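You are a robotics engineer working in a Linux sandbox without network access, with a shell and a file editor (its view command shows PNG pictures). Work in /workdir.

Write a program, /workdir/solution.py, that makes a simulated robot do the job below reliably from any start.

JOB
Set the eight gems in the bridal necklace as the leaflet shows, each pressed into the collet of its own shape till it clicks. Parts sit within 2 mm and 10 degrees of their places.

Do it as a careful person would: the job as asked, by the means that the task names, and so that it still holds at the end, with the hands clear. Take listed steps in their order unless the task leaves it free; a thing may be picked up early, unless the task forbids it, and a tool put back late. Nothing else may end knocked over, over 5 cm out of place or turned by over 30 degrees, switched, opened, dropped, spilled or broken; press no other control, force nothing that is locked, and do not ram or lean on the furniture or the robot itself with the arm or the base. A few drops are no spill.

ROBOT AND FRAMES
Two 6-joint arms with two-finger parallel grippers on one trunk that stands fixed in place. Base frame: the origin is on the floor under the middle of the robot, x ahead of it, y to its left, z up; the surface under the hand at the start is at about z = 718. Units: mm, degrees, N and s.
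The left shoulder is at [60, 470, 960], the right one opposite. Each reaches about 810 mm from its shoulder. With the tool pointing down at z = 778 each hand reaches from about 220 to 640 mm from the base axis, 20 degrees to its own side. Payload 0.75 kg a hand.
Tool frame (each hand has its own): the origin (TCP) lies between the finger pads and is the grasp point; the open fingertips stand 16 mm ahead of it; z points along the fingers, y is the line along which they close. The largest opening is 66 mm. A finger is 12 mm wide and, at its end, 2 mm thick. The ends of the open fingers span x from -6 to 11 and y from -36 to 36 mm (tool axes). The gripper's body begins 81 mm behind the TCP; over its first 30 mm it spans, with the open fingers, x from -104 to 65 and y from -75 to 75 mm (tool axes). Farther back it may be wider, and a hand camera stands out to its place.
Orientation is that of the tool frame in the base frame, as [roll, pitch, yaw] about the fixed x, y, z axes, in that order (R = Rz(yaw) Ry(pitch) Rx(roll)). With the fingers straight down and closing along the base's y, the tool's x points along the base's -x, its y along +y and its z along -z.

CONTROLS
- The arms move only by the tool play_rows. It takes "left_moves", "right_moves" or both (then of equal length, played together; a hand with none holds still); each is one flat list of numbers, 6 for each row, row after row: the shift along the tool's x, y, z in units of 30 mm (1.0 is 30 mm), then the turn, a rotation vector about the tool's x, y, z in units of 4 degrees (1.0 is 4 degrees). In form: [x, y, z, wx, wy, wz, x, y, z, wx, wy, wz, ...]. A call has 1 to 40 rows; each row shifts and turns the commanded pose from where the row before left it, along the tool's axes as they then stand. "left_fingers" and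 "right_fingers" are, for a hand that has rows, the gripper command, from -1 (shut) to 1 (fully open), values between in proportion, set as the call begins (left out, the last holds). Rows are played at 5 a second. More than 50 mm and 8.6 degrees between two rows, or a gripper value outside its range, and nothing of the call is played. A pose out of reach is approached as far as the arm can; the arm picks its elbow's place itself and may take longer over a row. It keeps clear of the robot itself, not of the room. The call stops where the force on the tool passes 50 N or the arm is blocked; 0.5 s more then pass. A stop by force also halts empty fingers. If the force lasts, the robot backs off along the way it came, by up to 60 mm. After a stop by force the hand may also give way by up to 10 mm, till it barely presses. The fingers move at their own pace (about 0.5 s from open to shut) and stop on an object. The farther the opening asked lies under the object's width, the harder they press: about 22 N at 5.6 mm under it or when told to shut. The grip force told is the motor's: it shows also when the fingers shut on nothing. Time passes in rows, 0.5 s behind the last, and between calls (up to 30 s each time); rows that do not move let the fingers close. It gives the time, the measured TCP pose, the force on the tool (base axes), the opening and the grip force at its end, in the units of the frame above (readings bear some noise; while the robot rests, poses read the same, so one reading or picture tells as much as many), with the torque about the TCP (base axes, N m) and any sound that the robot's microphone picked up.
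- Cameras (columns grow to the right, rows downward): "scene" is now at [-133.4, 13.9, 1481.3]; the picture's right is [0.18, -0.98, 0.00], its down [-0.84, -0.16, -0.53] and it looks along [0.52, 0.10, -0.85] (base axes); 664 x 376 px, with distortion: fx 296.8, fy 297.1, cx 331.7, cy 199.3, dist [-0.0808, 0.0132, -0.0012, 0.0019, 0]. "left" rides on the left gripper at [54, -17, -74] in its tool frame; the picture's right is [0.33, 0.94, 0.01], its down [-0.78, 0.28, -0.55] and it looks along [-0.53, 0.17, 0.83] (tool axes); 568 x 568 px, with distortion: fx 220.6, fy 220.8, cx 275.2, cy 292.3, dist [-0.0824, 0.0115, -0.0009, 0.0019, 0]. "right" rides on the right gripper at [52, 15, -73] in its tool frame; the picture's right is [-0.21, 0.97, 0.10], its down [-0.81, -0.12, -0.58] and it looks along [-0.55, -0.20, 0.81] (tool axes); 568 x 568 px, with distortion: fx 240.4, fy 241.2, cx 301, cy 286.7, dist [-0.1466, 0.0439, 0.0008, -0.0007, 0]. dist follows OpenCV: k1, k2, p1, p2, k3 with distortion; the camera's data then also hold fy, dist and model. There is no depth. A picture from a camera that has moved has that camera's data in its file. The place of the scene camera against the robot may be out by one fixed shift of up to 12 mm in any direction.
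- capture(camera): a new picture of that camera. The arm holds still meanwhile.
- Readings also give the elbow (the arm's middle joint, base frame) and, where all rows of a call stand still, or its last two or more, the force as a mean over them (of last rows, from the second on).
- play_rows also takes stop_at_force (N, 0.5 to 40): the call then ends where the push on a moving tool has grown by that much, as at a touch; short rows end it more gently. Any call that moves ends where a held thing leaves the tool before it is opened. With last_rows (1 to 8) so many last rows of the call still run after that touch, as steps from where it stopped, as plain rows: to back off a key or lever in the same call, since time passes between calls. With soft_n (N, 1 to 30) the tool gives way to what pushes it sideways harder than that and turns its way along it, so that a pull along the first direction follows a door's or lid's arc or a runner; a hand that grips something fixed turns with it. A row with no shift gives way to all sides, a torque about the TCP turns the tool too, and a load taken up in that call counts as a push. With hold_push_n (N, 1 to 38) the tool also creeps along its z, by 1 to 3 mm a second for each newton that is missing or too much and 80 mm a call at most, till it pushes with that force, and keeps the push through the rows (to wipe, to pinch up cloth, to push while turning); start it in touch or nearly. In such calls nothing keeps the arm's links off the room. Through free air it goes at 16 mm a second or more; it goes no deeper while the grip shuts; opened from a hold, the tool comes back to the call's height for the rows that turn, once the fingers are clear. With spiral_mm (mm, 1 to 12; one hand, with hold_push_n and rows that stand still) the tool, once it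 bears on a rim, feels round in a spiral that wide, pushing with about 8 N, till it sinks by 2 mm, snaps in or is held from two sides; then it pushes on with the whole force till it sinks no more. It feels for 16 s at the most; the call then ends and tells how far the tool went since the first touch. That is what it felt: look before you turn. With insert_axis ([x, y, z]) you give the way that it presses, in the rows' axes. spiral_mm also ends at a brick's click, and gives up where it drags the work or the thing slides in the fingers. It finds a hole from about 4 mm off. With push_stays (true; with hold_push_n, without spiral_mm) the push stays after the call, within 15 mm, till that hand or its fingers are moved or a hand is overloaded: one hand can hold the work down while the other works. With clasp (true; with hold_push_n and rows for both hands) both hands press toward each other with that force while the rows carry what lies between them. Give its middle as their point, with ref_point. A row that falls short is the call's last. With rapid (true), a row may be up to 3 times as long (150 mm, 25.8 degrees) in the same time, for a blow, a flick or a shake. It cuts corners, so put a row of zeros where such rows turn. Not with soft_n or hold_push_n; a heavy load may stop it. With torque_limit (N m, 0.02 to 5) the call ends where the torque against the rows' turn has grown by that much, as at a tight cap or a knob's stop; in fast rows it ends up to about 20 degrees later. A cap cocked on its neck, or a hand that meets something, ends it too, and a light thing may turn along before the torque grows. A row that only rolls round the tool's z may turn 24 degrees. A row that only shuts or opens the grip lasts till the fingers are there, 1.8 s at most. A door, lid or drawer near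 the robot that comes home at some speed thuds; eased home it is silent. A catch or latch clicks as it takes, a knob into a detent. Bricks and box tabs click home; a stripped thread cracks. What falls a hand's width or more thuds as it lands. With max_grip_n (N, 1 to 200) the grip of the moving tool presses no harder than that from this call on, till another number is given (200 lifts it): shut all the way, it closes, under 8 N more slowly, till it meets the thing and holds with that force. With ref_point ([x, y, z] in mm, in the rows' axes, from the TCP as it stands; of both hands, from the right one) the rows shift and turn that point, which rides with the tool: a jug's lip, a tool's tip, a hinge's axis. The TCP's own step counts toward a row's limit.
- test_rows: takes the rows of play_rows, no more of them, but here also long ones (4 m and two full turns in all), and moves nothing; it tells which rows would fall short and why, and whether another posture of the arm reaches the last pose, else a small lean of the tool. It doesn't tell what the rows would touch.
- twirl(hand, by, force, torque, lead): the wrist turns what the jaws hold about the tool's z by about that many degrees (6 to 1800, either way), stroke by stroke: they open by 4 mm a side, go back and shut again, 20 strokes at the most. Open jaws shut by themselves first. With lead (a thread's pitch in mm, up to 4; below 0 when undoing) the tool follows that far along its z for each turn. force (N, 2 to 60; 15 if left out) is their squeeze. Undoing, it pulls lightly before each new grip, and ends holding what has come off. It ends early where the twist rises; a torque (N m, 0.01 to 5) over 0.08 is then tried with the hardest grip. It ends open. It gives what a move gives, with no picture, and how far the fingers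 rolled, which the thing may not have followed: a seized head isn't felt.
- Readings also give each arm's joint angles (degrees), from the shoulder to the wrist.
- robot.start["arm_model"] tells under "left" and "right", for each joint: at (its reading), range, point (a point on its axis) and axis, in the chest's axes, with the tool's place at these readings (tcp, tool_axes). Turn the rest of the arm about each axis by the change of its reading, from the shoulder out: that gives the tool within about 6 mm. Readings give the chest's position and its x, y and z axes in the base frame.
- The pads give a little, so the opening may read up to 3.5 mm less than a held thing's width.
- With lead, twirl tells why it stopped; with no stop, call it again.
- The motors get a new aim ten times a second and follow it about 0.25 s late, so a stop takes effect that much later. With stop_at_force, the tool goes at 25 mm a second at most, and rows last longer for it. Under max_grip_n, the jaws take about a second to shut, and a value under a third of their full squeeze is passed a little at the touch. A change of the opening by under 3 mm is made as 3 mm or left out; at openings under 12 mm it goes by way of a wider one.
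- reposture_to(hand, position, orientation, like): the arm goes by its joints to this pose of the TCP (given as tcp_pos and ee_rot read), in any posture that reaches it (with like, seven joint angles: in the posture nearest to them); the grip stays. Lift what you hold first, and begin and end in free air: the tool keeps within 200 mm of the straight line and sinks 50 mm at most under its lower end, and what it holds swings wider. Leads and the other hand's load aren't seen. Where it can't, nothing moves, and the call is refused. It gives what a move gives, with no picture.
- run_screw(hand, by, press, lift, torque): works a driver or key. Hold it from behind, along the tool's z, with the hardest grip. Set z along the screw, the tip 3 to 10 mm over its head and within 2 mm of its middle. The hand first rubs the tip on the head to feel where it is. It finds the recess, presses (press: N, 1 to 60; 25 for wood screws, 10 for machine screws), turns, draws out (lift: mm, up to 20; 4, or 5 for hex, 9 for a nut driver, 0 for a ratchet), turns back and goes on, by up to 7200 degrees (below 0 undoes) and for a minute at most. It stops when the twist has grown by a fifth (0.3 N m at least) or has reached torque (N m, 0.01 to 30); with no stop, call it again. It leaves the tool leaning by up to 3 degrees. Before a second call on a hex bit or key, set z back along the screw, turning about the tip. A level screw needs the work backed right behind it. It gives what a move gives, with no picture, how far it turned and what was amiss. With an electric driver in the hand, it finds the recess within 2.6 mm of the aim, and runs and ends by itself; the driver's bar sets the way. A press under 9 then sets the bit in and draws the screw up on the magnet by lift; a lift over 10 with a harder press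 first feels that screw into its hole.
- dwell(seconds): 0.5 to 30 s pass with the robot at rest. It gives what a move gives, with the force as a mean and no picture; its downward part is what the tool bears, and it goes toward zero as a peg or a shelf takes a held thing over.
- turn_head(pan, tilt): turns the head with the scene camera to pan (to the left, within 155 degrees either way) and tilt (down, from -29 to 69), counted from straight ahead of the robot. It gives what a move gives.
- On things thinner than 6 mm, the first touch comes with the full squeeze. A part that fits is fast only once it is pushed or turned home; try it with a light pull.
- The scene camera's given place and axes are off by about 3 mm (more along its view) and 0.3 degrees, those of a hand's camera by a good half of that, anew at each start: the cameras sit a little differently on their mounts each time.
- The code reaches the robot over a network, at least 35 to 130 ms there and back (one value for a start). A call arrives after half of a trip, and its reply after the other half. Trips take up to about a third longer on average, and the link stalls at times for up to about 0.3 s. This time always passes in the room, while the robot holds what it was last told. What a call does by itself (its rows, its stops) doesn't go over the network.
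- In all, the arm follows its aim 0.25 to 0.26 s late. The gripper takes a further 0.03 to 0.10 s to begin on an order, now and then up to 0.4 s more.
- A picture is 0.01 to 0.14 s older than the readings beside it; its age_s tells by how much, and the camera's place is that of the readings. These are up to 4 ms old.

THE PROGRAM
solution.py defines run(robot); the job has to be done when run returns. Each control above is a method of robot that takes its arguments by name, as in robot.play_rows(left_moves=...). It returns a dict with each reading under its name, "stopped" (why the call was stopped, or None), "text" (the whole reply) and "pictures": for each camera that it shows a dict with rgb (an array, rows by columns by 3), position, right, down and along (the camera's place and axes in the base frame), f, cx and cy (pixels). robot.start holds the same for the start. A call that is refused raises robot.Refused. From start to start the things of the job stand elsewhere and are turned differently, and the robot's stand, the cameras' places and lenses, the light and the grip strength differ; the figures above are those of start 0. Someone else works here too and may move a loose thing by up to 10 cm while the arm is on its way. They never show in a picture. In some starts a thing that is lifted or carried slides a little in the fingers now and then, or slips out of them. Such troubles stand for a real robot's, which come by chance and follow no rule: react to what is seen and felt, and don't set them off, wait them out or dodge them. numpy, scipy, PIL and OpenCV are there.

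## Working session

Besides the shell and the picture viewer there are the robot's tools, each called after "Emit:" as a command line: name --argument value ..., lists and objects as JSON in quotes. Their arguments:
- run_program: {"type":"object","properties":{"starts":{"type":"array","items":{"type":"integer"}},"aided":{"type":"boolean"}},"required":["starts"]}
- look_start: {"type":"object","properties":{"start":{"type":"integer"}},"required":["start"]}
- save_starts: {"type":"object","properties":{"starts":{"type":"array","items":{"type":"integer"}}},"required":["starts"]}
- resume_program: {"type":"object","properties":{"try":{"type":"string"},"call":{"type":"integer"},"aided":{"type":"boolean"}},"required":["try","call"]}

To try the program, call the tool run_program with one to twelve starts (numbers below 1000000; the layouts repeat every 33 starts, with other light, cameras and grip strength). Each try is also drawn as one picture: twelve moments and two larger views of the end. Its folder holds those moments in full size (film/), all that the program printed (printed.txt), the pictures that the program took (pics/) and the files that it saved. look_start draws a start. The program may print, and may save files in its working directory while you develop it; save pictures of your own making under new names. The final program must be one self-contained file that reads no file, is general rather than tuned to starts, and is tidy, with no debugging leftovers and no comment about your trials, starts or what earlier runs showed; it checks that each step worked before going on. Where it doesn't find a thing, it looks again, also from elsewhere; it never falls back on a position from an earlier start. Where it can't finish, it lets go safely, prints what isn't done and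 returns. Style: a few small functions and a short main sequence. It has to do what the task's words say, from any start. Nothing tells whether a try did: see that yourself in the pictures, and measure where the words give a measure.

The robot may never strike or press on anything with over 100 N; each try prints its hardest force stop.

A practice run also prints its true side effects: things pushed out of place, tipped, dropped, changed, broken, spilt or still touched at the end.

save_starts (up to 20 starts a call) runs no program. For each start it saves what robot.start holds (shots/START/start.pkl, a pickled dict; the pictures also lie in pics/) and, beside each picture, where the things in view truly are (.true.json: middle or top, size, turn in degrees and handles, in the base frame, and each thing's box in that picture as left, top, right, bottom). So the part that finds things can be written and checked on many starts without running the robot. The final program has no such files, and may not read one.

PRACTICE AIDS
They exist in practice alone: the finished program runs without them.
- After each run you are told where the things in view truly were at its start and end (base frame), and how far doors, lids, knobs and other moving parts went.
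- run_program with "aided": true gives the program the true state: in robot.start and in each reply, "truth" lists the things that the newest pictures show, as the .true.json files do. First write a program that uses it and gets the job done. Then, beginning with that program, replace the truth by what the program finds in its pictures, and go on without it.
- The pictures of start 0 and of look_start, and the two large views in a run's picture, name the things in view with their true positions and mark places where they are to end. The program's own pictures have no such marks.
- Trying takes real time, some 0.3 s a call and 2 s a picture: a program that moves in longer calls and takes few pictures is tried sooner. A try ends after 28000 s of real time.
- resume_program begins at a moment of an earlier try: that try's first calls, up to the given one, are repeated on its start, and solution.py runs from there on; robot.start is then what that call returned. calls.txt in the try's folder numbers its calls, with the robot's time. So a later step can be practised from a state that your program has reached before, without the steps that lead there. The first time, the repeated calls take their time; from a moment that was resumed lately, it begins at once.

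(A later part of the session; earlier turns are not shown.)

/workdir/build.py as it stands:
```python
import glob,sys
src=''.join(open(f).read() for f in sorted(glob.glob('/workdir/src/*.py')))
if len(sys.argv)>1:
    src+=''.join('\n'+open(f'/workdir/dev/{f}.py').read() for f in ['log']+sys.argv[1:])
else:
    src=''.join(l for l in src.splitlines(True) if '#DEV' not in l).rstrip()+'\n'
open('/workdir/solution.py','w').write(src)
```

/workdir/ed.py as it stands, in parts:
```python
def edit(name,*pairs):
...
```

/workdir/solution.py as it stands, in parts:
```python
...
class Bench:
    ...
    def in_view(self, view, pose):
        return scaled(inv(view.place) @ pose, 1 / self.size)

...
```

```bash
cd /workdir && cat src/g_bench.py src/e_gem.py
```

```text
# ---------------------------------------------------------------- the map of the bench

TABLE_Z = 718  # roughly; the block tells it exactly
WORK_AREA = flat(450, 0, TABLE_Z)


class Gem:
    def __init__(self, kind, pose):
        self.kind, self.pose = kind, pose
        self.grasp = None  # the tool's pose in the gem's axes
        self.pressed = False  # in vain, where it lies now


class Bench:
    """What is known of the work: the block's pose, the parts' size and where the gems are."""

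    def __init__(self, robot):
        self.arms = [Arm(robot, "left"), Arm(robot, "right")]
        self.busy = list(self.arms)
        self.size, self.block = 1.0, WORK_AREA
        self.loose, self.filled, self.decoys = [], [], []

    def in_view(self, view, pose):
        return scaled(inv(view.place) @ pose, 1 / self.size)

    def in_room(self, view, pose):
        return view.place @ scaled(pose, self.size)

    def on_block(self, x, y, z, yaw=0):
        return self.block @ scaled(flat(x, y, z, yaw), self.size)

    def block_place(self, points):
        return apply(inv(self.block), points) / self.size

    def is_on_block(self, pose):
        return pose[2, 3] > self.block[2, 3] + 15

    def resting(self, pose):
        """The pose of a gem that lies level on whatever is under this pose."""
        x, y, _ = self.block_place(pose[:3, 3])
        inside = [cv2.pointPolygonTest(np.float32(outline), (x, y), True) for outline in (BLOCK, COLLAR, PENDANT)]
        z = LOOSE_Z if max(inside[1:]) > -6 else VELVET_Z * (inside[0] > 0)
        return self.on_block(x, y, z, yaw_of(pose) - yaw_of(self.block))

    def others(self, gem):
        return [other for other in self.loose + self.set_gems() if other is not gem]

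    def lose(self, gem, why):
        self.loose.remove(gem)
        self.decoys.append(gem.pose)
        raise Trouble(f"the {gem.kind.name} gem {why}")

    def open_seats(self, kind):
        return [seat for seat in kind.seats if seat not in self.filled]

    def set_gems(self):
        return [Gem(kind, self.on_block(*seat, PLATE_Z)) for kind in KINDS for seat in kind.seats
                if seat in self.filled]

    def make_way(self, arm=None):
        """Parks every arm but this one."""
        for other in self.busy:
            if other is not arm:
                here = other.pose()
                rest = frame((230, 370 if other.side == "left" else -370, TABLE_Z + 230), DOWN)
                other.move(raised(here, max(TABLE_Z + 90 - here[2, 3], 0)), rest)
        self.busy = [arm] if arm else []

    def look(self, arm):
        """A picture. Where the block shows in it, that corrects the arm's pose, or the block's if it was moved."""
        view = arm.look()
        free = view.free.copy()
        for gem in self.others(None):
            view.hide(self.in_view(view, gem.pose), gem_corners(gem.kind), 4)
        guess = self.in_view(view, self.block)
        before = arm.pose()  #DEV
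        if view.shows(guess, PEARLS).mean() > 0.2:
            seen = see_block(view, guess, 120, 30, 0.15 + 3 / (1 + len(arm.sightings)) ** 2)
            if seen is not None:
                self.block_seen(arm, view, scaled(seen, self.size))
        keep(view, guess, self.in_view(view, self.block))  #DEV
        view.free = free
        note("    look", view.n, arm.side, f"pearls {view.shows(guess, PEARLS).mean():.2f} ag {getattr(view, 'agreeing', 0):.2f}", view.has_block, (arm.pose() - before)[:3, 3].round(1), rotvec(arm.pose() @ inv(before)).round(1))  #DEV
        return view

    def block_seen(self, arm, view, seen):
        found = arm.usual_base @ inv(arm.base) @ view.place @ seen
        found = flat(*found[:2, 3], self.block[2, 3], yaw_of(found))
        if len(arm.sightings) > 2 and rows_for(self.block, found, 7, 2) > 1:
            for gem in self.loose:
                if self.is_on_block(gem.pose):
                    gem.pose = found @ inv(self.block) @ gem.pose
            self.block = found
            note("   BLOCK MOVED", view.n, self.block[:3, 3], round(yaw_of(found)))  #DEV
        view.place, view.has_block = self.block @ inv(seen), True
        arm.is_at(view.place @ arm.mount)


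def overlook(bench, arm, x, y, height):
    """Points the hand at a place on the table, leaning as far as the reach demands."""
    bench.make_way(arm)
    out = np.r_[unit(arm.links.outward(np.array([x, y]))), 0]
    across = np.cross(out, (0, 0, 1))
    for back in range(0, 400, 10):
        pose = frame((x, y, TABLE_Z + height) - back * out, rot(across * min(back / 3, 30)) @ DOWN)
        if arm.joints_for(pose)[2] > 50:
            break
    arm.base = arm.usual_base
    arm.move(raised(arm.pose(), max(TABLE_Z + 90 - arm.pose()[2, 3], 0)), pose, gap=40)


def calibrate_camera(arm, views):
    """Finds the camera's colour cast from the table and its true mounting from the fingertips."""
    steps = np.arange(-200, 200, 8)
    table = [view.from_above(inv(view.place) @ WORK_AREA, steps * 0.7, steps * 1.2, 0) for view in views]
    table = np.concatenate([colours[valid] for colours, valid in table]) + 1
    arm.white = np.median((table / table[:, 1:2])[table[:, 2] >= np.percentile(table[:, 2], 70)], 0)
    darkness = -np.max([view.rgb[..., 1] for view in views], 0)
    tips = [finger[:8] for finger in finger_corners(arm.reading("finger_gap"))]
    views[0].free[:] = 1
    old = arm.mount  #DEV
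    arm.mount, _ = fit_outline(views[0], darkness, tips, arm.mount, (5, 5, 5, 0.3, 0.3, 0.3), (12, 8, 5, 3, 2.5), 4)
    arm.field.hide(arm.mount, np.concatenate(finger_corners(20)))
    note("mount", arm.side, (inv(old) @ arm.mount)[:3, 3], round(_, 2), arm.white)  #DEV


def block_sightings(bench, views):
    """The views that agree on where the block is, each with the block's pose in it."""
    for first in views:
        seen = see_block(first, bench.in_view(first, WORK_AREA), 210, 180)
        if seen is not None:
            block = bench.in_room(first, seen)
            found = [(view, see_block(view, bench.in_view(view, block), 70, 18)) for view in views]
            found = [(view, pose) for view, pose in found if pose is not None]
            if len(found) > len(views) / 2:
                return found
    return []


def find_block(bench):
    """Places the block so that the camera places it implies match the arms' readings."""
    views = {arm: [] for arm in bench.arms}
    for places in ([(400, 130), (530, 30)], [(330, 0), (560, 200)]):
        for arm, sign in zip(bench.arms, (1, -1)):
            for x, y in places:
                overlook(bench, arm, x, sign * y, 270)
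                views[arm].append(arm.look())
        found = block_sightings(bench, sum(views.values(), []))
        if found:
            break
    else:
        raise Trouble("the necklace is not to be seen")

    def misfit(x):
        return np.ravel([apply(flat(*x[:4]), x[4] * inv(seen)[:3, 3]) - view.place[:3, 3] for view, seen in found])

    rough = bench.in_room(*found[0])
    *place, bench.size = least_squares(misfit, [*rough[:3, 3], yaw_of(rough), 1]).x
    bench.block = flat(*place)
    note("block", np.array(place), bench.size, len(found), misfit([*place, bench.size]))  #DEV
    for arm in bench.arms:
        calibrate_camera(arm, views[arm])


def likeness_on(bench, view, level, colour, reach):
    """Like gem_likeness, but of the table beside the block or of the block's top, as the level is."""
    free = view.free.copy()
    view.hide(bench.in_view(view, bench.block), np.r_[at_height(BLOCK, 0), at_height(BLOCK, VELVET_Z - 2)], 2)
    if bench.is_on_block(level):
        view.free = free - view.free
    for gem in bench.set_gems():
        view.hide(bench.in_view(view, gem.pose), gem_corners(gem.kind))
    result = gem_likeness(view, bench.in_view(view, level), colour, reach, bench.is_on_block(level))
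    view.free = free
    return result


def see_gem_near(bench, view, kind, level, reach, height_doubt):
    """A gem near the origin of a level: how well its outline agrees, its likeness and its pose."""
    score = likeness_on(bench, view, level, kind.colour, reach)[0]
    fits = []
    for x, y in peaks(score, 0.2)[:3] + [(0, 0)]:
        pose, agreeing = see_gem(view, kind, bench.in_view(view, level) @ flat(x, y), height_doubt)
        fits.append((agreeing, score[int(y + reach) // 2, int(x + reach) // 2], bench.in_room(view, pose)))
    best = max(fits, key=lambda fit: fit[0] + fit[1] / 2)
    shot(view, kind, bench.in_view(view, best[2]), f"{best[0]:.2f} {best[1]:.2f}")  #DEV
    return best


def identify(bench, views, kinds, level):
    """The gem at a place, and how well its outline agrees with the views."""
    sharp = np.array([(view.focal[0] / norm(view.place[:3, 3] - level[:3, 3])) ** 2 for view in views])
    options = []
    for kind in kinds:
        shares, _, poses = zip(*(see_gem_near(bench, view, kind, level, 10, 1) for view in views))
        best = np.argmax(np.power(shares, 4) * sharp * [1 + 2 * view.has_block for view in views])
        options.append((np.average(shares, weights=sharp), Gem(kind, bench.resting(poses[best]))))
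    return max(options, key=lambda option: option[0])


def gems_in(bench, views):
    """The gems that the views show, each with a measure of sureness, the surest first."""
    found = []
    for colour, (height, reach) in itertools.product(("red", "green", "white"), ((0, 480), (VELVET_Z, 120))):
        kinds = [kind for kind in KINDS if kind.colour == colour and bench.open_seats(kind)]
        grids = [likeness_on(bench, view, bench.on_block(0, 0, height), colour, reach) for view in views]
        votes = sum(valid * (ndimage.maximum_filter(score, 7) - 0.35) for score, valid in grids)
        votes = ndimage.gaussian_filter(votes, 1.5)
        for x, y in peaks(votes, 0.1)[:5 * bool(kinds)]:
            cell = int(y + reach) // 2, int(x + reach) // 2
            seen = [view for view, (score, valid) in zip(views, grids) if valid[cell]] or views
            agreeing, gem = identify(bench, seen, kinds, bench.on_block(x, y, height))
            doubts = sum(norm(decoy[:2, 3] - gem.pose[:2, 3]) < 12 for decoy in bench.decoys)
            gem.info = (votes[cell], agreeing, len(seen), height)  #DEV
            found.append((votes[cell] * agreeing ** 2 * (agreeing / 4 if height else 1) / (1 + 2 * doubts), gem))
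    return sorted(found, key=lambda entry: -entry[0])


def survey(bench):
    """Maps the loose gems from views round the block, and from further ones while any is in doubt."""
    views = []
    for shift, aside, least in ((0, 160, 0.3), (-45, 230, 0.2), (45, 80, 0.1)):
        for arm, sign in zip(bench.arms, (1, -1)):
            for ahead in (50, 140, -50, -150):
                overlook(bench, arm, *bench.block[:2, 3] + (ahead + shift, sign * aside), 210)
                views.append(bench.look(arm))
        bench.loose = []
        for sureness, gem in gems_in(bench, views):
            note("  gem", gem.kind.name, gem.pose[:3, 3].round(), round(yaw_of(gem.pose)), np.array([sureness, *gem.info]))  #DEV
            wanted = len(bench.open_seats(gem.kind)) > sum(other.kind is gem.kind for other in bench.loose)
            apart = all(norm(other.pose[:2, 3] - gem.pose[:2, 3]) > 14 for other in bench.others(gem))
            if sureness > least and wanted and apart:
                bench.loose.append(gem)
        if len(bench.loose) + len(bench.filled) == len(HOLES):
            return


# ---------------------------------------------------------------- seeing a gem

def tinted(view, colour):
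    """An image in which stones of this colour are bright, and table, gold and velvet less so."""
    red, green, blue = np.moveaxis(view.rgb, -1, 0)
    tint = {"red": red - green - 0.6 * np.maximum(green - blue, 0), "green": green - red, "white": blue}
    return 16 * np.sqrt(np.maximum(tint[colour], 0) + 5)


def gem_likeness(view, level, colour, reach, on_block):
    """How much each 2 mm cell of a level surface looks like the middle of a gem, and which are in view."""
    mix = {"red": (10, -10, 0), "green": (-12, 12, 0), "white": (-2, 0, 6) if on_block else (16, 32, 32)}[colour]
    steps = np.arange(-reach - 26, reach + 27, 2)
    colours, valid = view.from_above(level, steps, steps, 9.5)
    shade, radius = np.log(colours / 200 + 0.15) @ mix, np.hypot(*np.mgrid[-26:27:2, -26:27:2])

    def mean(image, inner, outer):
        ring = np.float32((radius >= inner) & (radius < outer))
        total, count = (cv2.matchTemplate(np.float32(valid * part), ring, cv2.TM_CCORR) for part in (image, 1))
        return total / np.maximum(count, 1)

    contrast = np.maximum(mean(shade, 0, 7.5) - mean(shade, 10, 15), 0)
    clutter = 1 if on_block else 1 + abs(mean(shade ** 2, 18, 26) - mean(shade, 18, 26) ** 2)
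    valid = ndimage.minimum_filter(valid, 7)[13:-13, 13:-13]
    return valid * contrast ** 2 / (contrast ** 2 + 6 * clutter), valid


def peaks(score, least):
    """The places of a score grid's peaks, from its middle, the highest first."""
    cells = np.argwhere((score > least) & (score == ndimage.maximum_filter(score, 17)))
    return [2.0 * (cell[::-1] - len(score) // 2) for cell in sorted(cells, key=lambda cell: -score[tuple(cell)])]


def search_gem(view, image, corners, level, yaws, sizes):
    """The upright pose near the origin of a level surface at which a gem's outline matches best."""
    slope = np.stack([ndimage.gaussian_filter(image, 1, order) for order in ((0, 1), (1, 0))], -1)
    slope *= view.free[..., None] / np.sqrt(norm(slope, axis=-1, keepdims=True) + 1)
    places = at_height(np.mgrid[-5:5.1:0.625, -5:5.1:0.625].reshape(2, -1).T, 9.5)
    middles, tries = view.pixels(level, places), []
    for yaw in yaws:
        _, pixels, normals = outline_of(view, level @ flat(0, 0, 0, yaw), corners, 32)
        for size in sizes:
            along = sample(slope, middles[:, None] + (pixels - middles[len(places) // 2]) * size)
            score = -np.einsum("ijk,jk->i", along, normals)
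            tries.append((score.max(), *places[score.argmax()], yaw, size))
    *place, size = max(tries)[1:]
    return scaled(level @ flat(*place), 1 / size) @ flat(0, 0, -9.5)


def see_gem(view, kind, level, height_doubt):
    """A gem's pose in the camera's axes and the share of its outline that agrees."""
    image, corners = tinted(view, kind.colour), gem_corners(kind)
    count = round(height_doubt / inv(level)[2, 3] / 0.035)
    guess = search_gem(view, image, corners, level, range(0, kind.repeat, 6), 1.035 ** np.arange(-count, count + 1))
    spreads = (10, 10, height_doubt, 1, 1, 15)
    return fit_outline(view, image, [corners], guess, spreads, (3, 2.5, 2, 2), 0.25)
```

```bash
cd /workdir && cat src/c_view.py src/d_block.py; cat dev/log.py; cat br.sh; ls dev; cat ed.py
```

```text
# ---------------------------------------------------------------- pictures

class View:
    """One picture with its lens; `free` marks the pixels that nothing hides."""

    def __init__(self, picture):
        self.rgb = cv2.GaussianBlur(np.asarray(picture["rgb"], np.float32), (0, 0), 0.6)
        self.focal = np.array([picture["f"], picture.get("fy", picture["f"])])
        self.centre = np.array([picture["cx"], picture["cy"]])
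        self.dist = np.array(picture.get("dist", np.zeros(5)), float)
        axes = np.array([picture["right"], picture["down"], picture["along"]]).T
        self.read = frame(picture["position"], Rotation.from_matrix(axes).as_matrix())
        self.free = np.zeros(self.rgb.shape[:2], np.float32)
        self.free[3:-3, 3:-3] = 1
        self.place, self.has_block = self.read, False

    def pixels(self, pose, points):
        """Where the points of a body show, given its pose in the camera's axes."""
        c = apply(pose, points)
        depth = np.maximum(c[..., 2], np.hypot(c[..., 0], c[..., 1]) / 3 + 1e-6)
        x, y = c[..., 0] / depth, c[..., 1] / depth
        k1, k2, p1, p2, k3 = self.dist
        r = np.minimum(x * x + y * y, 3.5)
        g = 1 + r * (k1 + r * (k2 + r * k3))
        return np.stack([x * g + 2 * p1 * x * y + p2 * (r + 2 * x * x),
                         y * g + 2 * p2 * x * y + p1 * (r + 2 * y * y)], -1) * self.focal + self.centre

    def shows(self, pose, points):
        c = apply(pose, points)
        ahead = np.hypot(c[..., 0], c[..., 1]) < 1.75 * c[..., 2]
        return ahead & (sample(self.free, self.pixels(pose, points)) > 0.99)

    def hide(self, pose, corners, margin=3):
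        """Marks the pixels that a convex body covers."""
        between = [corners * t + corners[:, None] * (1 - t) for t in (0.2, 0.5)]
        pixels = self.pixels(pose, np.reshape(between, (-1, 3)))
        hull = cv2.convexHull(pixels.round().astype(np.int32))
        cv2.fillConvexPoly(self.free, hull, 0)
        cv2.polylines(self.free, [hull], True, 0, 2 * margin + 1)

    def from_above(self, pose, xs, ys, z):
        """The colours on a level grid of a body, and which of them are in view."""
        grid = np.stack([*np.meshgrid(xs, ys), np.full((len(ys), len(xs)), z)], -1)
        return sample(self.rgb, self.pixels(pose, grid)), self.shows(pose, grid)


def sample(image, pixels):
    grid = np.asarray(pixels, np.float32)
    grid = grid.reshape(len(grid) if grid.ndim > 1 else 1, -1, 2)
    values = cv2.remap(image, grid, None, cv2.INTER_LINEAR, borderMode=cv2.BORDER_REPLICATE)
    return values.reshape(np.shape(pixels)[:-1] + image.shape[2:])


def peak_offset(before, peak, after):
    return np.clip(0.5 * (before - after) / np.minimum(before - 2 * peak + after, -1e-9), -1, 1)


def strongest(response, steps, least):
    """For each row the place of its best peak, nearer ones favoured, and its strength."""
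    inner = response[:, 1:-1]
    peaks = inner * (inner >= response[:, :-2]) * (inner > response[:, 2:]) * (inner > least)
    best = (peaks / (1 + 2 * (steps[1:-1] / steps[-1]) ** 2)).argmax(1)
    rows = np.arange(len(best))
    fine = peak_offset(*(response[rows, best + i] for i in range(3)))
    return steps[best + 1] + fine * (steps[1] - steps[0]), peaks[rows, best]


def picture_normals(view, pose, points, tangents, sides):
    """Pixels of edge points and the normals there that point to the given side."""
    pixels = view.pixels(pose, points)
    along = unit(view.pixels(pose, points + 0.1 * tangents) - pixels)
    normals = np.c_[along[:, 1], -along[:, 0]]
    towards = ((view.pixels(pose, points + 0.1 * sides) - pixels) * normals).sum(1)
    return pixels, normals * np.sign(towards)[:, None]


def robust_fit(misfit, spreads, tolerance, start=None):
    """Gauss-Newton with Cauchy weights; spreads are the prior sizes of the unknowns."""
    spreads = np.asarray(spreads, float)
    x = np.zeros(len(spreads)) if start is None else np.array(start, float)
    error = misfit(x)
    slopes = np.array([(misfit(x + step) - error) / 1e-3 for step in 1e-3 * np.eye(len(x))]).T
    prior, change = (tolerance / spreads) ** 2, np.zeros(len(x))
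    for width in tolerance * np.array([4, 3, 2, 1.5, 1, 1, 1, 1]):
        weighted = slopes.T / (1 + ((error + slopes @ change) / width) ** 2)
        change = -np.linalg.solve(weighted @ slopes + np.diag(prior), weighted @ error + prior * x)
    return x + change


def masked_match(image, valid, pattern, inside):
    """Correlation of a pattern with the valid pixels, less where few of them overlap."""
    def total(a, b):
        return cv2.matchTemplate(np.float32(a * valid), np.float32(b * inside), cv2.TM_CCORR)
    count = np.maximum(total(1, 1), 1)
    a, b = total(image, 1), total(1, pattern)
    spread = (total(image ** 2, 1) - a * a / count + 1) * (total(1, pattern ** 2) - b * b / count + 1)
    correlation = (total(image, pattern) - a * b / count) / np.sqrt(np.maximum(spread, 1))
    return correlation * (count / inside.sum()) ** 0.3


def outline_of(view, pose, corners, count=64):
    """Points spread along the outline of a convex body, their pixels and outward normals."""
    seen = view.pixels(pose, corners)
    a = cv2.convexHull(np.float32(seen), returnPoints=False).ravel()
    b = np.roll(a, -1)
    walked = np.r_[0, np.cumsum(norm(seen[b] - seen[a], axis=1))]
    side, share = np.divmod(np.interp((np.arange(count) + 0.5) / count, walked / walked[-1],
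                                      np.arange(len(walked))), 1)
    a, b = a[side.astype(int)], b[side.astype(int)]
    points = corners[a] + share[:, None] * (corners[b] - corners[a])
    return points, view.pixels(pose, points), unit(seen[b] - seen[a])[:, ::-1] * (1, -1)


def fit_outline(view, image, bodies, guess, spreads, reaches, least):
    """Fits convex bodies that are brighter in the image than what is round them.

    spreads: how far they may be shifted along and turned about their own axes.
    Gives their pose in the camera's axes and the share of the outline that agrees.
    """
    x = np.zeros(7)  # shift, turn, and by how many pixels the outline looks thinner
    for reach in reaches:
        pose = nudged(guess, x)
        points, pixels, normals = map(np.concatenate, zip(*(outline_of(view, pose, b) for b in bodies)))
        visible = view.shows(pose, points)
        steps = np.arange(-reach, reach + 0.01, 0.5)
        profiles = sample(image, pixels[:, None] + steps[:, None] * normals[:, None])
        offsets, fall = strongest(-ndimage.gaussian_filter1d(profiles, 1, order=1, mode="nearest"), steps, least)
        found, edges = visible & (fall > 0), pixels + offsets[:, None] * normals

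        def misfit(x):
            return (((view.pixels(nudged(guess, x), points) - edges) * normals).sum(1) - x[6])[found]

        x = robust_fit(misfit, np.divide([*spreads, 0.5], 3), max(0.4, reach / 5), x)
    return nudged(guess, x), (abs(misfit(x)) < 0.7).sum() / max(visible.sum(), len(points) / 3)


# ---------------------------------------------------------------- seeing the block

GOLD_EDGES = np.concatenate(
    [at_height(along_sides(outline, 3.5), PLATE_Z) for outline in (COLLAR, PENDANT)]
    + [at_height(along_sides(hole[::-1], 2.3), RIM_Z) for hole in HOLES])
BLOCK_EDGES = along_sides(BLOCK[::-1].astype(float), 7)


def block_pattern(yaw, size, cell):
    """The brightness of the block from above, and which cells belong to it."""
    half = int(195 / cell)
    pattern = np.zeros((2 * half + 1,) * 2, np.uint8)
    layers = [(grown(BLOCK, 12), 250), (BLOCK, 20), (COLLAR, 220), (PENDANT, 220)]
    for outline, shade in layers + [(hole, 70) for hole in HOLES]:
        corners = apply(flat(0, 0, 0, yaw), at_height(outline, 0))[:, :2] * size / cell + half
        cv2.fillPoly(pattern, [(corners * 16).round().astype(np.int32)], shade, shift=4)
    return cv2.GaussianBlur(pattern / 200, (0, 0), 0.8), pattern > 0


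def detail(image, valid, width):
    """An image less most of its local mean."""
    weight = cv2.GaussianBlur(np.float32(valid), (0, 0), width) + 1e-3
    mean = cv2.GaussianBlur(np.float32(image * valid), (0, 0), width) / weight
    return image - 0.8 * mean - 0.2 * image[valid].mean()


def search_block(view, guess, shift, yaws, cell):
    """The pose near a guess at which the block's pattern matches best."""
    steps = np.arange(-int((195 + shift) / cell), int((195 + shift) / cell) + 1) * cell
    colours, valid = view.from_above(guess, steps, steps, PLATE_Z)
    if not valid.any():
        return guess
    image = detail(np.log(colours[..., 1] + 15), valid, 14 / cell)
    tries = []
    for yaw, size in itertools.product(yaws, (0.92, 0.96, 1, 1.04, 1.08)):
        pattern, inside = block_pattern(yaw, size, cell)
        score = masked_match(image, valid, detail(pattern, inside, 14 / cell), inside)
        _, best, _, place = cv2.minMaxLoc(score)
        tries.append((best, *((np.array(place) - len(score) // 2) * cell), yaw, size))
    _, x, y, yaw, size = max(tries)
    return scaled(guess @ flat(x, y, PLATE_Z, yaw), 1 / size) @ flat(0, 0, -PLATE_Z)


def block_edges(pose, sharp_only):
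    """Points on the block's edges as this pose shows them, and their brighter sides."""
    eye = inv(pose)[:3, 3]
    gold = GOLD_EDGES
    if sharp_only:
        gold = gold[((eye[:2] - gold[:, :2]) * gold[:, 2:4]).sum(1) > -0.05 * eye[2]]
    outside = ((eye[:2] - BLOCK_EDGES[:, :2]) * BLOCK_EDGES[:, 2:]).sum(1)
    rim = BLOCK_SIDE[((BLOCK_SIDE[:, 0] - outside[:, None]) / (eye[2] - BLOCK_SIDE[:, 1])).argmax(1)]
    outline = np.c_[BLOCK_EDGES[:, :2] + rim[:, :1] * BLOCK_EDGES[:, 2:], rim[:, 1]]
    return np.r_[gold[:, [0, 1, 4]], outline], at_height(np.r_[gold[:, 2:4], BLOCK_EDGES[:, 2:]], 0)


def find_pearls(view, pose):
    """The seed pearls that show near their expected places, and their pixels."""
    sight = unit(PEARLS - inv(pose)[:3, 3])
    across = unit(np.cross(sight, (0, 1, 0)))
    up = np.cross(sight, across)
    a, b = np.meshgrid(*[np.linspace(-6, 6, 25)] * 2)
    patches = PEARLS[:, None, None] + a[..., None] * across[:, None, None] + b[..., None] * up[:, None, None]
    shade = 16 * np.sqrt(sample(view.rgb, view.pixels(pose, patches))[..., 2])
    spot = ndimage.gaussian_filter(shade, (0, 2, 2)) - ndimage.gaussian_filter(shade, (0, 3.4, 3.4))
    n = np.arange(len(PEARLS))
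    i, j = np.divmod(np.where(np.hypot(a, b) < 2.8, spot, -99).reshape(len(n), -1).argmax(1), 25)
    peak = spot[n, i, j]
    da = a[i, j] + 0.5 * peak_offset(spot[n, i, j - 1], peak, spot[n, i, j + 1])
    db = b[i, j] + 0.5 * peak_offset(spot[n, i - 1, j], peak, spot[n, i + 1, j])
    apart = norm(np.gradient(view.pixels(pose, PEARLS), axis=0), axis=1) > 5
    found = view.shows(pose, PEARLS) & apart & (peak > 6) & (np.hypot(da, db) < 2.2)
    return PEARLS[found], view.pixels(pose, PEARLS + da[:, None] * across + db[:, None] * up)[found]


def fit_block(view, guess, tilt_doubt):
    """Refines the block's pose in the camera's axes; also gives the share of edges that agree."""
    x = np.zeros(7)
    for reach in (10, 7, 5, 3, 2.5, 2.5):
        pose = nudged(guess, x)
        points, sides = block_edges(pose, reach < 4)
        visible = view.shows(pose, points)
        if visible.sum() < 50:
            return pose, 0
        points, sides = points[visible], sides[visible]
        pixels, normals = picture_normals(view, pose, points, np.cross(sides, (0, 0, 1)), sides)
        steps = np.arange(-reach, reach + 0.01, 0.5)
        green = sample(view.rgb, pixels[:, None] + steps[:, None] * normals[:, None])[..., 1]
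        offsets, strength = strongest(ndimage.gaussian_filter1d(green, 1, order=1, mode="nearest"), steps, 2)
        found, edges = strength > 0, pixels + offsets[:, None] * normals
        pearls, spots = find_pearls(view, pose) if reach < 4 else (PEARLS[:0], np.zeros((0, 2)))

        def misfit(x):
            across = ((view.pixels(nudged(guess, x), points) - edges) * normals).sum(1) + x[6] - 0.2
            return np.r_[across[found], (view.pixels(nudged(guess, x), pearls) - spots).ravel()]

        x = robust_fit(misfit, [20, 20, 20, tilt_doubt, tilt_doubt, 6, 0.1], max(0.35, reach / 4 - 0.5), x)
    return nudged(guess, x), (abs(misfit(x)[:found.sum()]) < 0.8).sum() / np.mean([found.sum(), len(points)])


def see_block(view, guess, shift, turn, tilt_doubt=3.0):
    """The block's pose in the camera's axes, or None where it does not show well enough."""
    fits = [fit_block(view, guess, tilt_doubt)]
    for wide, enough in ((False, 0.8), (True, 0.68)):
        if max(fit[1] for fit in fits) > enough:
            break
        if wide:
            guess = search_block(view, guess, shift, range(-turn, turn + 1, 6), 3)
        fits.append(fit_block(view, search_block(view, guess, 15, (-3, 0, 3), 1.5), tilt_doubt))
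        fits.append(fit_block(view, fits[-1][0], tilt_doubt))
    pose, agreeing = max(fits, key=lambda fit: fit[1])
    view.agreeing = agreeing  #DEV
    return pose if agreeing > 0.68 else None


import pickle, time as _time, os
np.set_printoptions(suppress=True, linewidth=200, precision=2)
class Logged:
    def __init__(s, robot):
        s._r = robot; s.start = robot.start; s.Refused = robot.Refused; s.n = 0
        s.f = open('log.pkl', 'wb'); pickle.dump(('start', {}, robot.start), s.f); s.last = robot.start
    def __getattr__(s, name):
        def call(**kw):
            r = getattr(s._r, name)(**kw); s.n += 1; s.last = r
            pickle.dump((name, kw, r), s.f); s.f.flush()
            return r
        return call

_notes = open('o.txt', 'w') if 'NOLOG' not in globals() else None
def note(*a):
    print(*a, file=_notes, flush=True)
_shots = []
def shot(v, kind, P, text, r=42, z=2.4):
    if norm(P[:3, 3]) > 190: return
    r = 19 * v.focal[0] / P[2, 3]; z = 100 / r
    c = v.pixels(P, np.array([[0, 0, 6.]]))[0]
    im = cv2.warpAffine(np.clip(v.rgb, 0, 255).astype(np.uint8), np.array([[1/z, 0, c[0]-r], [0, 1/z, c[1]-r]]), (200, 200), flags=cv2.INTER_CUBIC | cv2.WARP_INVERSE_MAP)
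    for p in (outline_of(v, P, gem_corners(kind), 30)[1] - c + r) * z: cv2.circle(im, tuple((p * 16).round().astype(int).tolist()), 10, (0, 0, 255), -1, cv2.LINE_AA, 4)
    im = im[::-1, ::-1].copy(); cv2.putText(im, f'{v.n} {text}', (3, 14), 0, .45, (255, 255, 0), 1, cv2.LINE_AA)
    with open('shots.pkl', 'ab') as f: pickle.dump((v.n, im), f)
    with open('fits.pkl', 'ab') as f: pickle.dump((v.n, kind.name, P, text, v.mount, v.white), f)
_run = run
def run(robot):
    import traceback
    try: _run(robot)
    except Exception as e:
        note(traceback.format_exc()); print('EXC', repr(e)[:150])
def keep(v, guess, result):
    with open('looks.pkl', 'ab') as f: pickle.dump((v.n, guess, result, v.has_block, np.packbits(v.free > .5), v.white), f)
# brief: br.sh RUN pattern
grep -E "$2" runs/*$1/o.txt | grep -v -e 'File "' -e '^    [a-z_.]*(' | cut -c1-${3:-110} | tr -s ' ' | sed 's/\[ /[/g' | tr '\n' ';' ; echo
common.py
exp1.py
exp2.py
exp3.py
exp4.py
exp5.py
exp6.py
exp7.py
log.py
none.py
def edit(name,*pairs):
    import glob
    f=glob.glob(f'/workdir/src/{name}*')[0];s=open(f).read()
    for a,b in zip(pairs[::2],pairs[1::2]):
        if isinstance(a,tuple):
            i=s.index(a[0]);j=s.index(a[1],i+1) if a[1] else len(s);s=s[:i]+b+s[j:]
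        else:
            assert s.count(a)==1,(s.count(a),a);s=s.replace(a,b)
    open(f,'w').write(s)
```

```bash
cd /workdir && export OMP_NUM_THREADS=1 && python - <<'E'
from ed import edit
edit('i_', '''                          bench.in_view(view, gem.pose), (3, 3''', '''                                 bench.in_view(view, gem.pose), (3, 3''')
E
cp -r src old/src_019; python build.py none; python -c "import ast;ast.parse(open('solution.py').read())"; df -h /workdir | tail -1; du -sh runs
```

```text
/dev/vda        252G  5.2G   76G   7% /
3.7G	runs
```

Emit:
run_program --starts '[135,136,142,146,149,140,158,133]'

```text
start 135: the program ran to its end; ended at 761 s after 424 calls; force stops 0; side effects: none; picture: runs/020_start135/film.png
truly, at the start (base frame, mm): oval gem middle [630.0, 131.0, 716.0], turned 100.0 degrees; drop gem middle [554.0, 91.0, 716.0], turned -20.0 degrees; round gem middle [363.0, -261.0, 716.0], turned 74.0 degrees; round gem middle [524.0, -239.0, 716.0], turned -57.0 degrees; square gem middle [438.0, -356.0, 716.0], turned 62.0 degrees; square gem middle [415.0, 254.0, 716.0], turned 89.0 degrees; small round gem middle [312.0, -285.0, 716.0], turned 161.0 degrees; small round gem middle [462.0, 159.0, 716.0], turned 2.0 degrees; necklace setting block middle [443.0, -86.0, 725.0], turned -67.0 degrees
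truly, at the end (base frame, mm): oval gem middle [407.0, -102.0, 742.0], turned 111.0 degrees; drop gem middle [369.0, -118.0, 742.0], turned -69.0 degrees; round gem middle [429.0, -132.0, 742.0], turned 144.0 degrees; round gem middle [402.0, -65.0, 742.0], turned -158.0 degrees; square gem middle [412.0, -34.0, 742.0], turned -68.0 degrees; square gem middle [458.0, -147.0, 742.0], turned -157.0 degrees; small round gem middle [433.0, -11.0, 742.0], turned -97.0 degrees; necklace setting block middle [434.0, -91.0, 725.0], turned -68.0 degrees; scrap tray middle [573.0, 383.0, 726.0], turned -52.0 degrees
All eight gems are set.

start 136: the program ran to its end; ended at 872 s after 513 calls; force stops 0; side effects: none; picture: runs/020_start136/film.png
truly, at the start (base frame, mm): oval gem middle [294.0, 245.0, 729.0], turned 151.0 degrees; drop gem middle [442.0, 213.0, 729.0], turned -98.0 degrees; round gem middle [562.0, 257.0, 729.0], turned 32.0 degrees; round gem middle [631.0, 46.0, 729.0], turned 107.0 degrees; square gem middle [499.0, -225.0, 729.0], turned -47.0 degrees; square gem middle [574.0, 180.0, 729.0], turned 31.0 degrees; small round gem middle [530.0, -141.0, 729.0], turned 88.0 degrees; necklace setting block middle [451.0, 64.0, 739.0], turned -81.0 degrees
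truly, at the end (base frame, mm): oval gem middle [430.0, 58.0, 757.0], turned 104.0 degrees; drop gem middle [386.0, 51.0, 757.0], turned -80.0 degrees; round gem middle [433.0, 98.0, 757.0], turned 102.0 degrees; round gem middle [446.0, 22.0, 757.0], turned 71.0 degrees; square gem middle [474.0, -1.0, 757.0], turned 10.0 degrees; square gem middle [451.0, 129.0, 757.0], turned -172.0 degrees; small round gem middle [505.0, -10.0, 757.0], turned -171.0 degrees; scrap tray middle [448.0, 525.0, 737.0], turned -121.0 degrees; necklace setting block middle [460.0, 63.0, 739.0], turned -80.0 degrees
All eight gems are set.

start 142: the program ran to its end; ended at 1085 s after 590 calls; force stops 0; side effects: none; picture: runs/020_start142/film.png
truly, at the start (base frame, mm): oval gem middle [476.0, 176.0, 728.0], turned -148.0 degrees; drop gem middle [536.0, 184.0, 728.0], turned 180.0 degrees; round gem middle [376.0, -198.0, 728.0], turned -11.0 degrees; round gem middle [434.0, -335.0, 728.0], turned 81.0 degrees; square gem middle [331.0, 94.0, 728.0], turned 33.0 degrees; square gem middle [661.0, -95.0, 728.0], turned -178.0 degrees; small round gem middle [659.0, -211.0, 728.0], turned 54.0 degrees; small round gem middle [522.0, -249.0, 728.0], turned 17.0 degrees; necklace setting block middle [496.0, -46.0, 738.0], turned -78.0 degrees
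truly, at the end (base frame, mm): 
Stopped: a round gem could not be set. Not set: round, square, square, small round, small round

start 146: the program ran to its end; ended at 974 s after 542 calls; force stops 0; side effects: none; picture: runs/020_start146/film.png
truly, at the start (base frame, mm): oval gem middle [450.0, 295.0, 719.0], turned -30.0 degrees; drop gem middle [595.0, 38.0, 719.0], turned -160.0 degrees; round gem middle [606.0, -163.0, 719.0], turned -76.0 degrees; square gem middle [413.0, -220.0, 719.0], turned -158.0 degrees; square gem middle [376.0, 191.0, 719.0], turned 131.0 degrees; small round gem middle [570.0, -238.0, 719.0], turned 76.0 degrees; small round gem middle [475.0, 191.0, 719.0], turned 65.0 degrees; necklace setting block middle [451.0, -39.0, 729.0], turned -85.0 degrees
truly, at the end (base frame, mm): oval gem middle [414.0, -44.0, 748.0], turned 96.0 degrees; drop gem middle [367.0, -48.0, 748.0], turned -84.0 degrees; round gem middle [420.0, -2.0, 748.0], turned 4.0 degrees; round gem middle [428.0, -83.0, 748.0], turned -26.0 degrees; square gem middle [456.0, -110.0, 748.0], turned 6.0 degrees; square gem middle [442.0, 29.0, 748.0], turned 96.0 degrees; small round gem middle [488.0, -122.0, 748.0], turned 124.0 degrees; small round gem middle [472.0, 47.0, 748.0], turned 67.0 degrees; scrap tray middle [436.0, 473.0, 725.0], turned -65.0 degrees; stained dial middle [322.0, 715.0, 751.0], turned -51.0 degrees; onyx clock case middle [317.0, 711.0, 745.0], turned -51.0 degrees
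All eight gems are set.

start 149: the program ran to its end; ended at 725 s after 416 calls; force stops 0; side effects: none; picture: runs/020_start149/film.png
truly, at the start (base frame, mm): oval gem middle [320.0, 179.0, 719.0], turned -119.0 degrees; drop gem middle [436.0, -329.0, 719.0], turned 4.0 degrees; round gem middle [306.0, 270.0, 719.0], turned 159.0 degrees; round gem middle [197.0, 163.0, 719.0], turned -126.0 degrees; square gem middle [399.0, -296.0, 719.0], turned -97.0 degrees; square gem middle [189.0, 292.0, 719.0], turned 152.0 degrees; small round gem middle [594.0, -132.0, 719.0], turned 119.0 degrees; small round gem middle [491.0, -211.0, 719.0], turned -152.0 degrees; necklace setting block middle [423.0, 25.0, 729.0], turned -57.0 degrees; scrap tray middle [243.0, 492.0, 728.0], turned -100.0 degrees; leaflet middle [755.0, 131.0, 836.0], turned -56.0 degrees
truly, at the end (base frame, mm): oval gem middle [408.0, -1.0, 747.0], turned 123.0 degrees; drop gem middle [372.0, -25.0, 747.0], turned -56.0 degrees; round gem middle [394.0, 36.0, 747.0], turned -59.0 degrees; round gem middle [437.0, -27.0, 747.0], turned 33.0 degrees; square gem middle [471.0, -36.0, 747.0], turned 34.0 degrees; square gem middle [398.0, 71.0, 747.0], turned -146.0 degrees; small round gem middle [502.0, -31.0, 747.0], turned 94.0 degrees; small round gem middle [415.0, 98.0, 747.0], turned 3.0 degrees; scrap tray middle [243.0, 492.0, 728.0], turned -100.0 degrees
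All eight gems are set.

start 140: the program ran to its end; ended at 736 s after 398 calls; force stops 0; side effects: none; picture: runs/020_start140/film.png
truly, at the start (base frame, mm): oval gem middle [397.0, 42.0, 736.0], turned -57.0 degrees; drop gem middle [573.0, 128.0, 736.0], turned -125.0 degrees; round gem middle [480.0, -247.0, 736.0], turned -14.0 degrees; round gem middle [587.0, -302.0, 736.0], turned 23.0 degrees; square gem middle [414.0, -154.0, 736.0], turned 32.0 degrees; square gem middle [610.0, 194.0, 736.0], turned -3.0 degrees; small round gem middle [578.0, -226.0, 736.0], turned -157.0 degrees; small round gem middle [651.0, 158.0, 736.0], turned 133.0 degrees; necklace setting block middle [576.0, -41.0, 745.0], turned -82.0 degrees
truly, at the end (base frame, mm): oval gem middle [548.0, -44.0, 764.0], turned -79.0 degrees; drop gem middle [503.0, -51.0, 764.0], turned -81.0 degrees; round gem middle [552.0, -3.0, 764.0], turned 40.0 degrees; round gem middle [564.0, -81.0, 764.0], turned 99.0 degrees; square gem middle [591.0, -105.0, 764.0], turned 99.0 degrees; square gem middle [571.0, 28.0, 764.0], turned 11.0 degrees; small round gem middle [624.0, -115.0, 764.0], turned 159.0 degrees; small round gem middle [599.0, 47.0, 764.0], turned 68.0 degrees; scrap tray middle [597.0, 411.0, 743.0], turned -81.0 degrees
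All eight gems are set.

start 158: the program ran to its end; ended at 851 s after 503 calls; force stops 0; side effects: none; picture: runs/020_start158/film.png
truly, at the start (base frame, mm): oval gem middle [588.0, -205.0, 721.0], turned -77.0 degrees; drop gem middle [550.0, 157.0, 721.0], turned -131.0 degrees; round gem middle [426.0, 105.0, 721.0], turned 90.0 degrees; round gem middle [640.0, 247.0, 721.0], turned 0.0 degrees; square gem middle [333.0, -266.0, 721.0], turned 83.0 degrees; square gem middle [509.0, 181.0, 721.0], turned -148.0 degrees; small round gem middle [484.0, -262.0, 721.0], turned -83.0 degrees; small round gem middle [411.0, -257.0, 721.0], turned 60.0 degrees; necklace setting block middle [518.0, -28.0, 731.0], turned -122.0 degrees
truly, at the end (base frame, mm): oval gem middle [500.0, -7.0, 751.0], turned -123.0 degrees; drop gem middle [461.0, 19.0, 751.0], turned -124.0 degrees; round gem middle [485.0, -47.0, 751.0], turned -91.0 degrees; round gem middle [531.0, 21.0, 751.0], turned -92.0 degrees; square gem middle [490.0, -85.0, 751.0], turned -33.0 degrees; square gem middle [568.0, 32.0, 751.0], turned -35.0 degrees; small round gem middle [508.0, -115.0, 751.0], turned -32.0 degrees; small round gem middle [603.0, 27.0, 751.0], turned -96.0 degrees
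All eight gems are set.

start 133: the program ran to its end; ended at 747 s after 425 calls; force stops 0; side effects: none; picture: runs/020_start133/film.png
truly, at the start (base frame, mm): oval gem middle [418.0, -203.0, 725.0], turned -85.0 degrees; drop gem middle [440.0, 291.0, 725.0], turned 79.0 degrees; round gem middle [324.0, 117.0, 725.0], turned 157.0 degrees; round gem middle [519.0, -171.0, 725.0], turned 0.0 degrees; square gem middle [421.0, -64.0, 725.0], turned -89.0 degrees; square gem middle [452.0, 442.0, 725.0], turned -142.0 degrees; small round gem middle [609.0, -64.0, 725.0], turned -47.0 degrees; small round gem middle [468.0, 351.0, 725.0], turned -26.0 degrees; necklace setting block middle [481.0, 130.0, 735.0], turned -79.0 degrees
truly, at the end (base frame, mm): oval gem middle [447.0, 125.0, 755.0], turned -79.0 degrees; drop gem middle [401.0, 117.0, 755.0], turned -79.0 degrees; round gem middle [464.0, 87.0, 755.0], turned 99.0 degrees; round gem middle [449.0, 167.0, 755.0], turned 41.0 degrees; square gem middle [468.0, 200.0, 755.0], turned -171.0 degrees; square gem middle [493.0, 63.0, 755.0], turned 102.0 degrees; small round gem middle [527.0, 54.0, 755.0], turned -25.0 degrees; scrap tray middle [412.0, 630.0, 734.0], turned -64.0 degrees; necklace setting block middle [479.0, 131.0, 735.0], turned -80.0 degrees
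All eight gems are set.
```

```bash
cd /workdir && cat > dg.sh <<'E'
# digest
for r in "$@"; do echo "== $r"; grep -E "plan|down|top|SET|TROUBLE|size|MOVED" runs/$r/o.txt | tr -s ' ' | sed -E 's/ down [0-9]+ //;s/ 27.6 //;s/ False//;s/SET [a-z ]*/SET /;s/\(.*//;s/ plan /P /' | cut -c1-80 | tr '\n' ';'; echo; done
E
chmod +x dg.sh; ./dg.sh 020_start142; for s in 135 136 146 149 140 158 133; do echo $s; grep -E "TROUBLE|MOVED" runs/020_start$s/o.txt | tr '\n' ';'; echo; done
```

```text
== 020_start142
size left 1.067 1.047 [-4.6 4.5 10.7];size right 1.067 1.054 [ 1.9 0.3 13.1];P oval 3.6 left 90 34 180 ;ov l[-0.5 -0.2 2.7] 0; top 0.4;SET 82 161.0;P drop 5.3 left 0 10 0 ;dr l 26 [1.1 1.5 0.4] 0;P drop 1.2 right 0 10 0 ;dr r[ 0.5 -0.5 2.2] 0; top 0.3;SET 152 291.1;P round 0.8 right 15 -7 60 ;P round 0.7 right 15 -7 150 ; BLOCK MOVED 157 [501.09 -57.93 724.23] -78; BLOCK MOVED 172 [499.14 -50.47 724.23] -78;ro r[0.7 0.4 1.7] 0; top 0.4;SET 193 364.1;P round 2.1 right 15 10 300 ;TROUBLE 209 the right arm stopped: stopped in row 9 ;P round 10.6 right 0 10 30 ;TROUBLE 211 the round gem is not where it was; BLOCK MOVED 247 [502.7 -34.6 724.23] -78; BLOCK MOVED 250 [500.45 -51.6 724.23] -78;TROUBLE 265 no round gem is to be seen; BLOCK MOVED 301 [503.45 -34.74 724.23] -78; BLOCK MOVED 304 [501.12 -51.56 724.23] -78;TROUBLE 319 no round gem is to be seen; BLOCK MOVED 355 [503.74 -35.03 724.23] -78; BLOCK MOVED 358 [501.59 -52.41 724.23] -78;TROUBLE 373 no round gem is to be seen; BLOCK MOVED 409 [504.05 -35.75 724.23] -78; BLOCK MOVED 412 [501.87 -52.88 724.23] -78;TROUBLE 427 no round gem is to be seen; BLOCK MOVED 463 [503.79 -35.95 724.23] -78; BLOCK MOVED 466 [501.89 -53.57 724.23] -78;TROUBLE 481 no round gem is to be seen;TROUBLE 535 no round gem is to be seen; BLOCK MOVED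 571 [504.44 -36.5 724.23] -78; BLOCK MOVED 574 [501.83 -53.97 724.23] -79;TROUBLE 589 no round gem is to be seen;
135
   BLOCK MOVED 58 [446.24 -82.01 704.06] -66;   BLOCK MOVED 72 [442.53 -93.46 704.06] -67;   BLOCK MOVED 86 [447.06 -87.16 704.06] -67;   BLOCK MOVED 233 [436.15 -89.12 704.06] -68;TROUBLE 273 the square gem does not go into its collet;   BLOCK MOVED 315 [431.26 -94.71 704.06] -67;
136
TROUBLE 198 the square gem was not between the fingers;   BLOCK MOVED 249 [454.79  62.53 731.23] -80;TROUBLE 276 the square gem does not go into its collet;TROUBLE 344 the square gem does not go into its collet;
146
TROUBLE 88 the fingers did not come down beside the gem;TROUBLE 95 the fingers did not come down beside the gem;TROUBLE 101 the fingers did not come down beside the gem;TROUBLE 108 the fingers did not come down beside the gem;TROUBLE 115 the fingers did not come down beside the gem;TROUBLE 120 a pose is out of the left arm's reach;TROUBLE 128 the drop gem is not where it was;TROUBLE 224 the drop gem does not go into its collet;TROUBLE 281 the right arm stopped: stopped in row 8 (right hand): the held thing left the tool; the commanded pose is now the measured one;TROUBLE 299 the round gem did not click;
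149
TROUBLE 23 the necklace is not in view;TROUBLE 28 the necklace is not in view;TROUBLE 72 the oval gem is not where it was;   BLOCK MOVED 280 [426.59  17.72 717.87] -55;TROUBLE 298 the square gem does not go into its collet;
140
TROUBLE 278 the fingers did not come down beside the gem;TROUBLE 348 the small round gem is not where it was;
158
TROUBLE 215 the right arm stopped: stopped in row 26 (right hand): the held thing left the tool; the commanded pose is now the measured one;TROUBLE 264 the square gem was not between the fingers;TROUBLE 318 the square gem does not go into its collet;   BLOCK MOVED 360 [519.26 -21.22 723.57] -122;   BLOCK MOVED 371 [513.92 -26.26 723.57] -121;   BLOCK MOVED 492 [520.95 -26.5  723.57] -123;
133
   BLOCK MOVED 82 [480.7  119.64 727.21] -79;   BLOCK MOVED 111 [479.62 128.48 727.21] -79;   BLOCK MOVED 174 [479.66 119.93 727.21] -79;   BLOCK MOVED 209 [475.02 127.13 727.21] -79;   BLOCK MOVED 241 [470.58 133.83 727.21] -79;   BLOCK MOVED 243 [475.79 113.7  727.21] -79;   BLOCK MOVED 258 [480.58 125.8  727.21] -79;   BLOCK MOVED 399 [480.8  118.54 727.21] -79;
```

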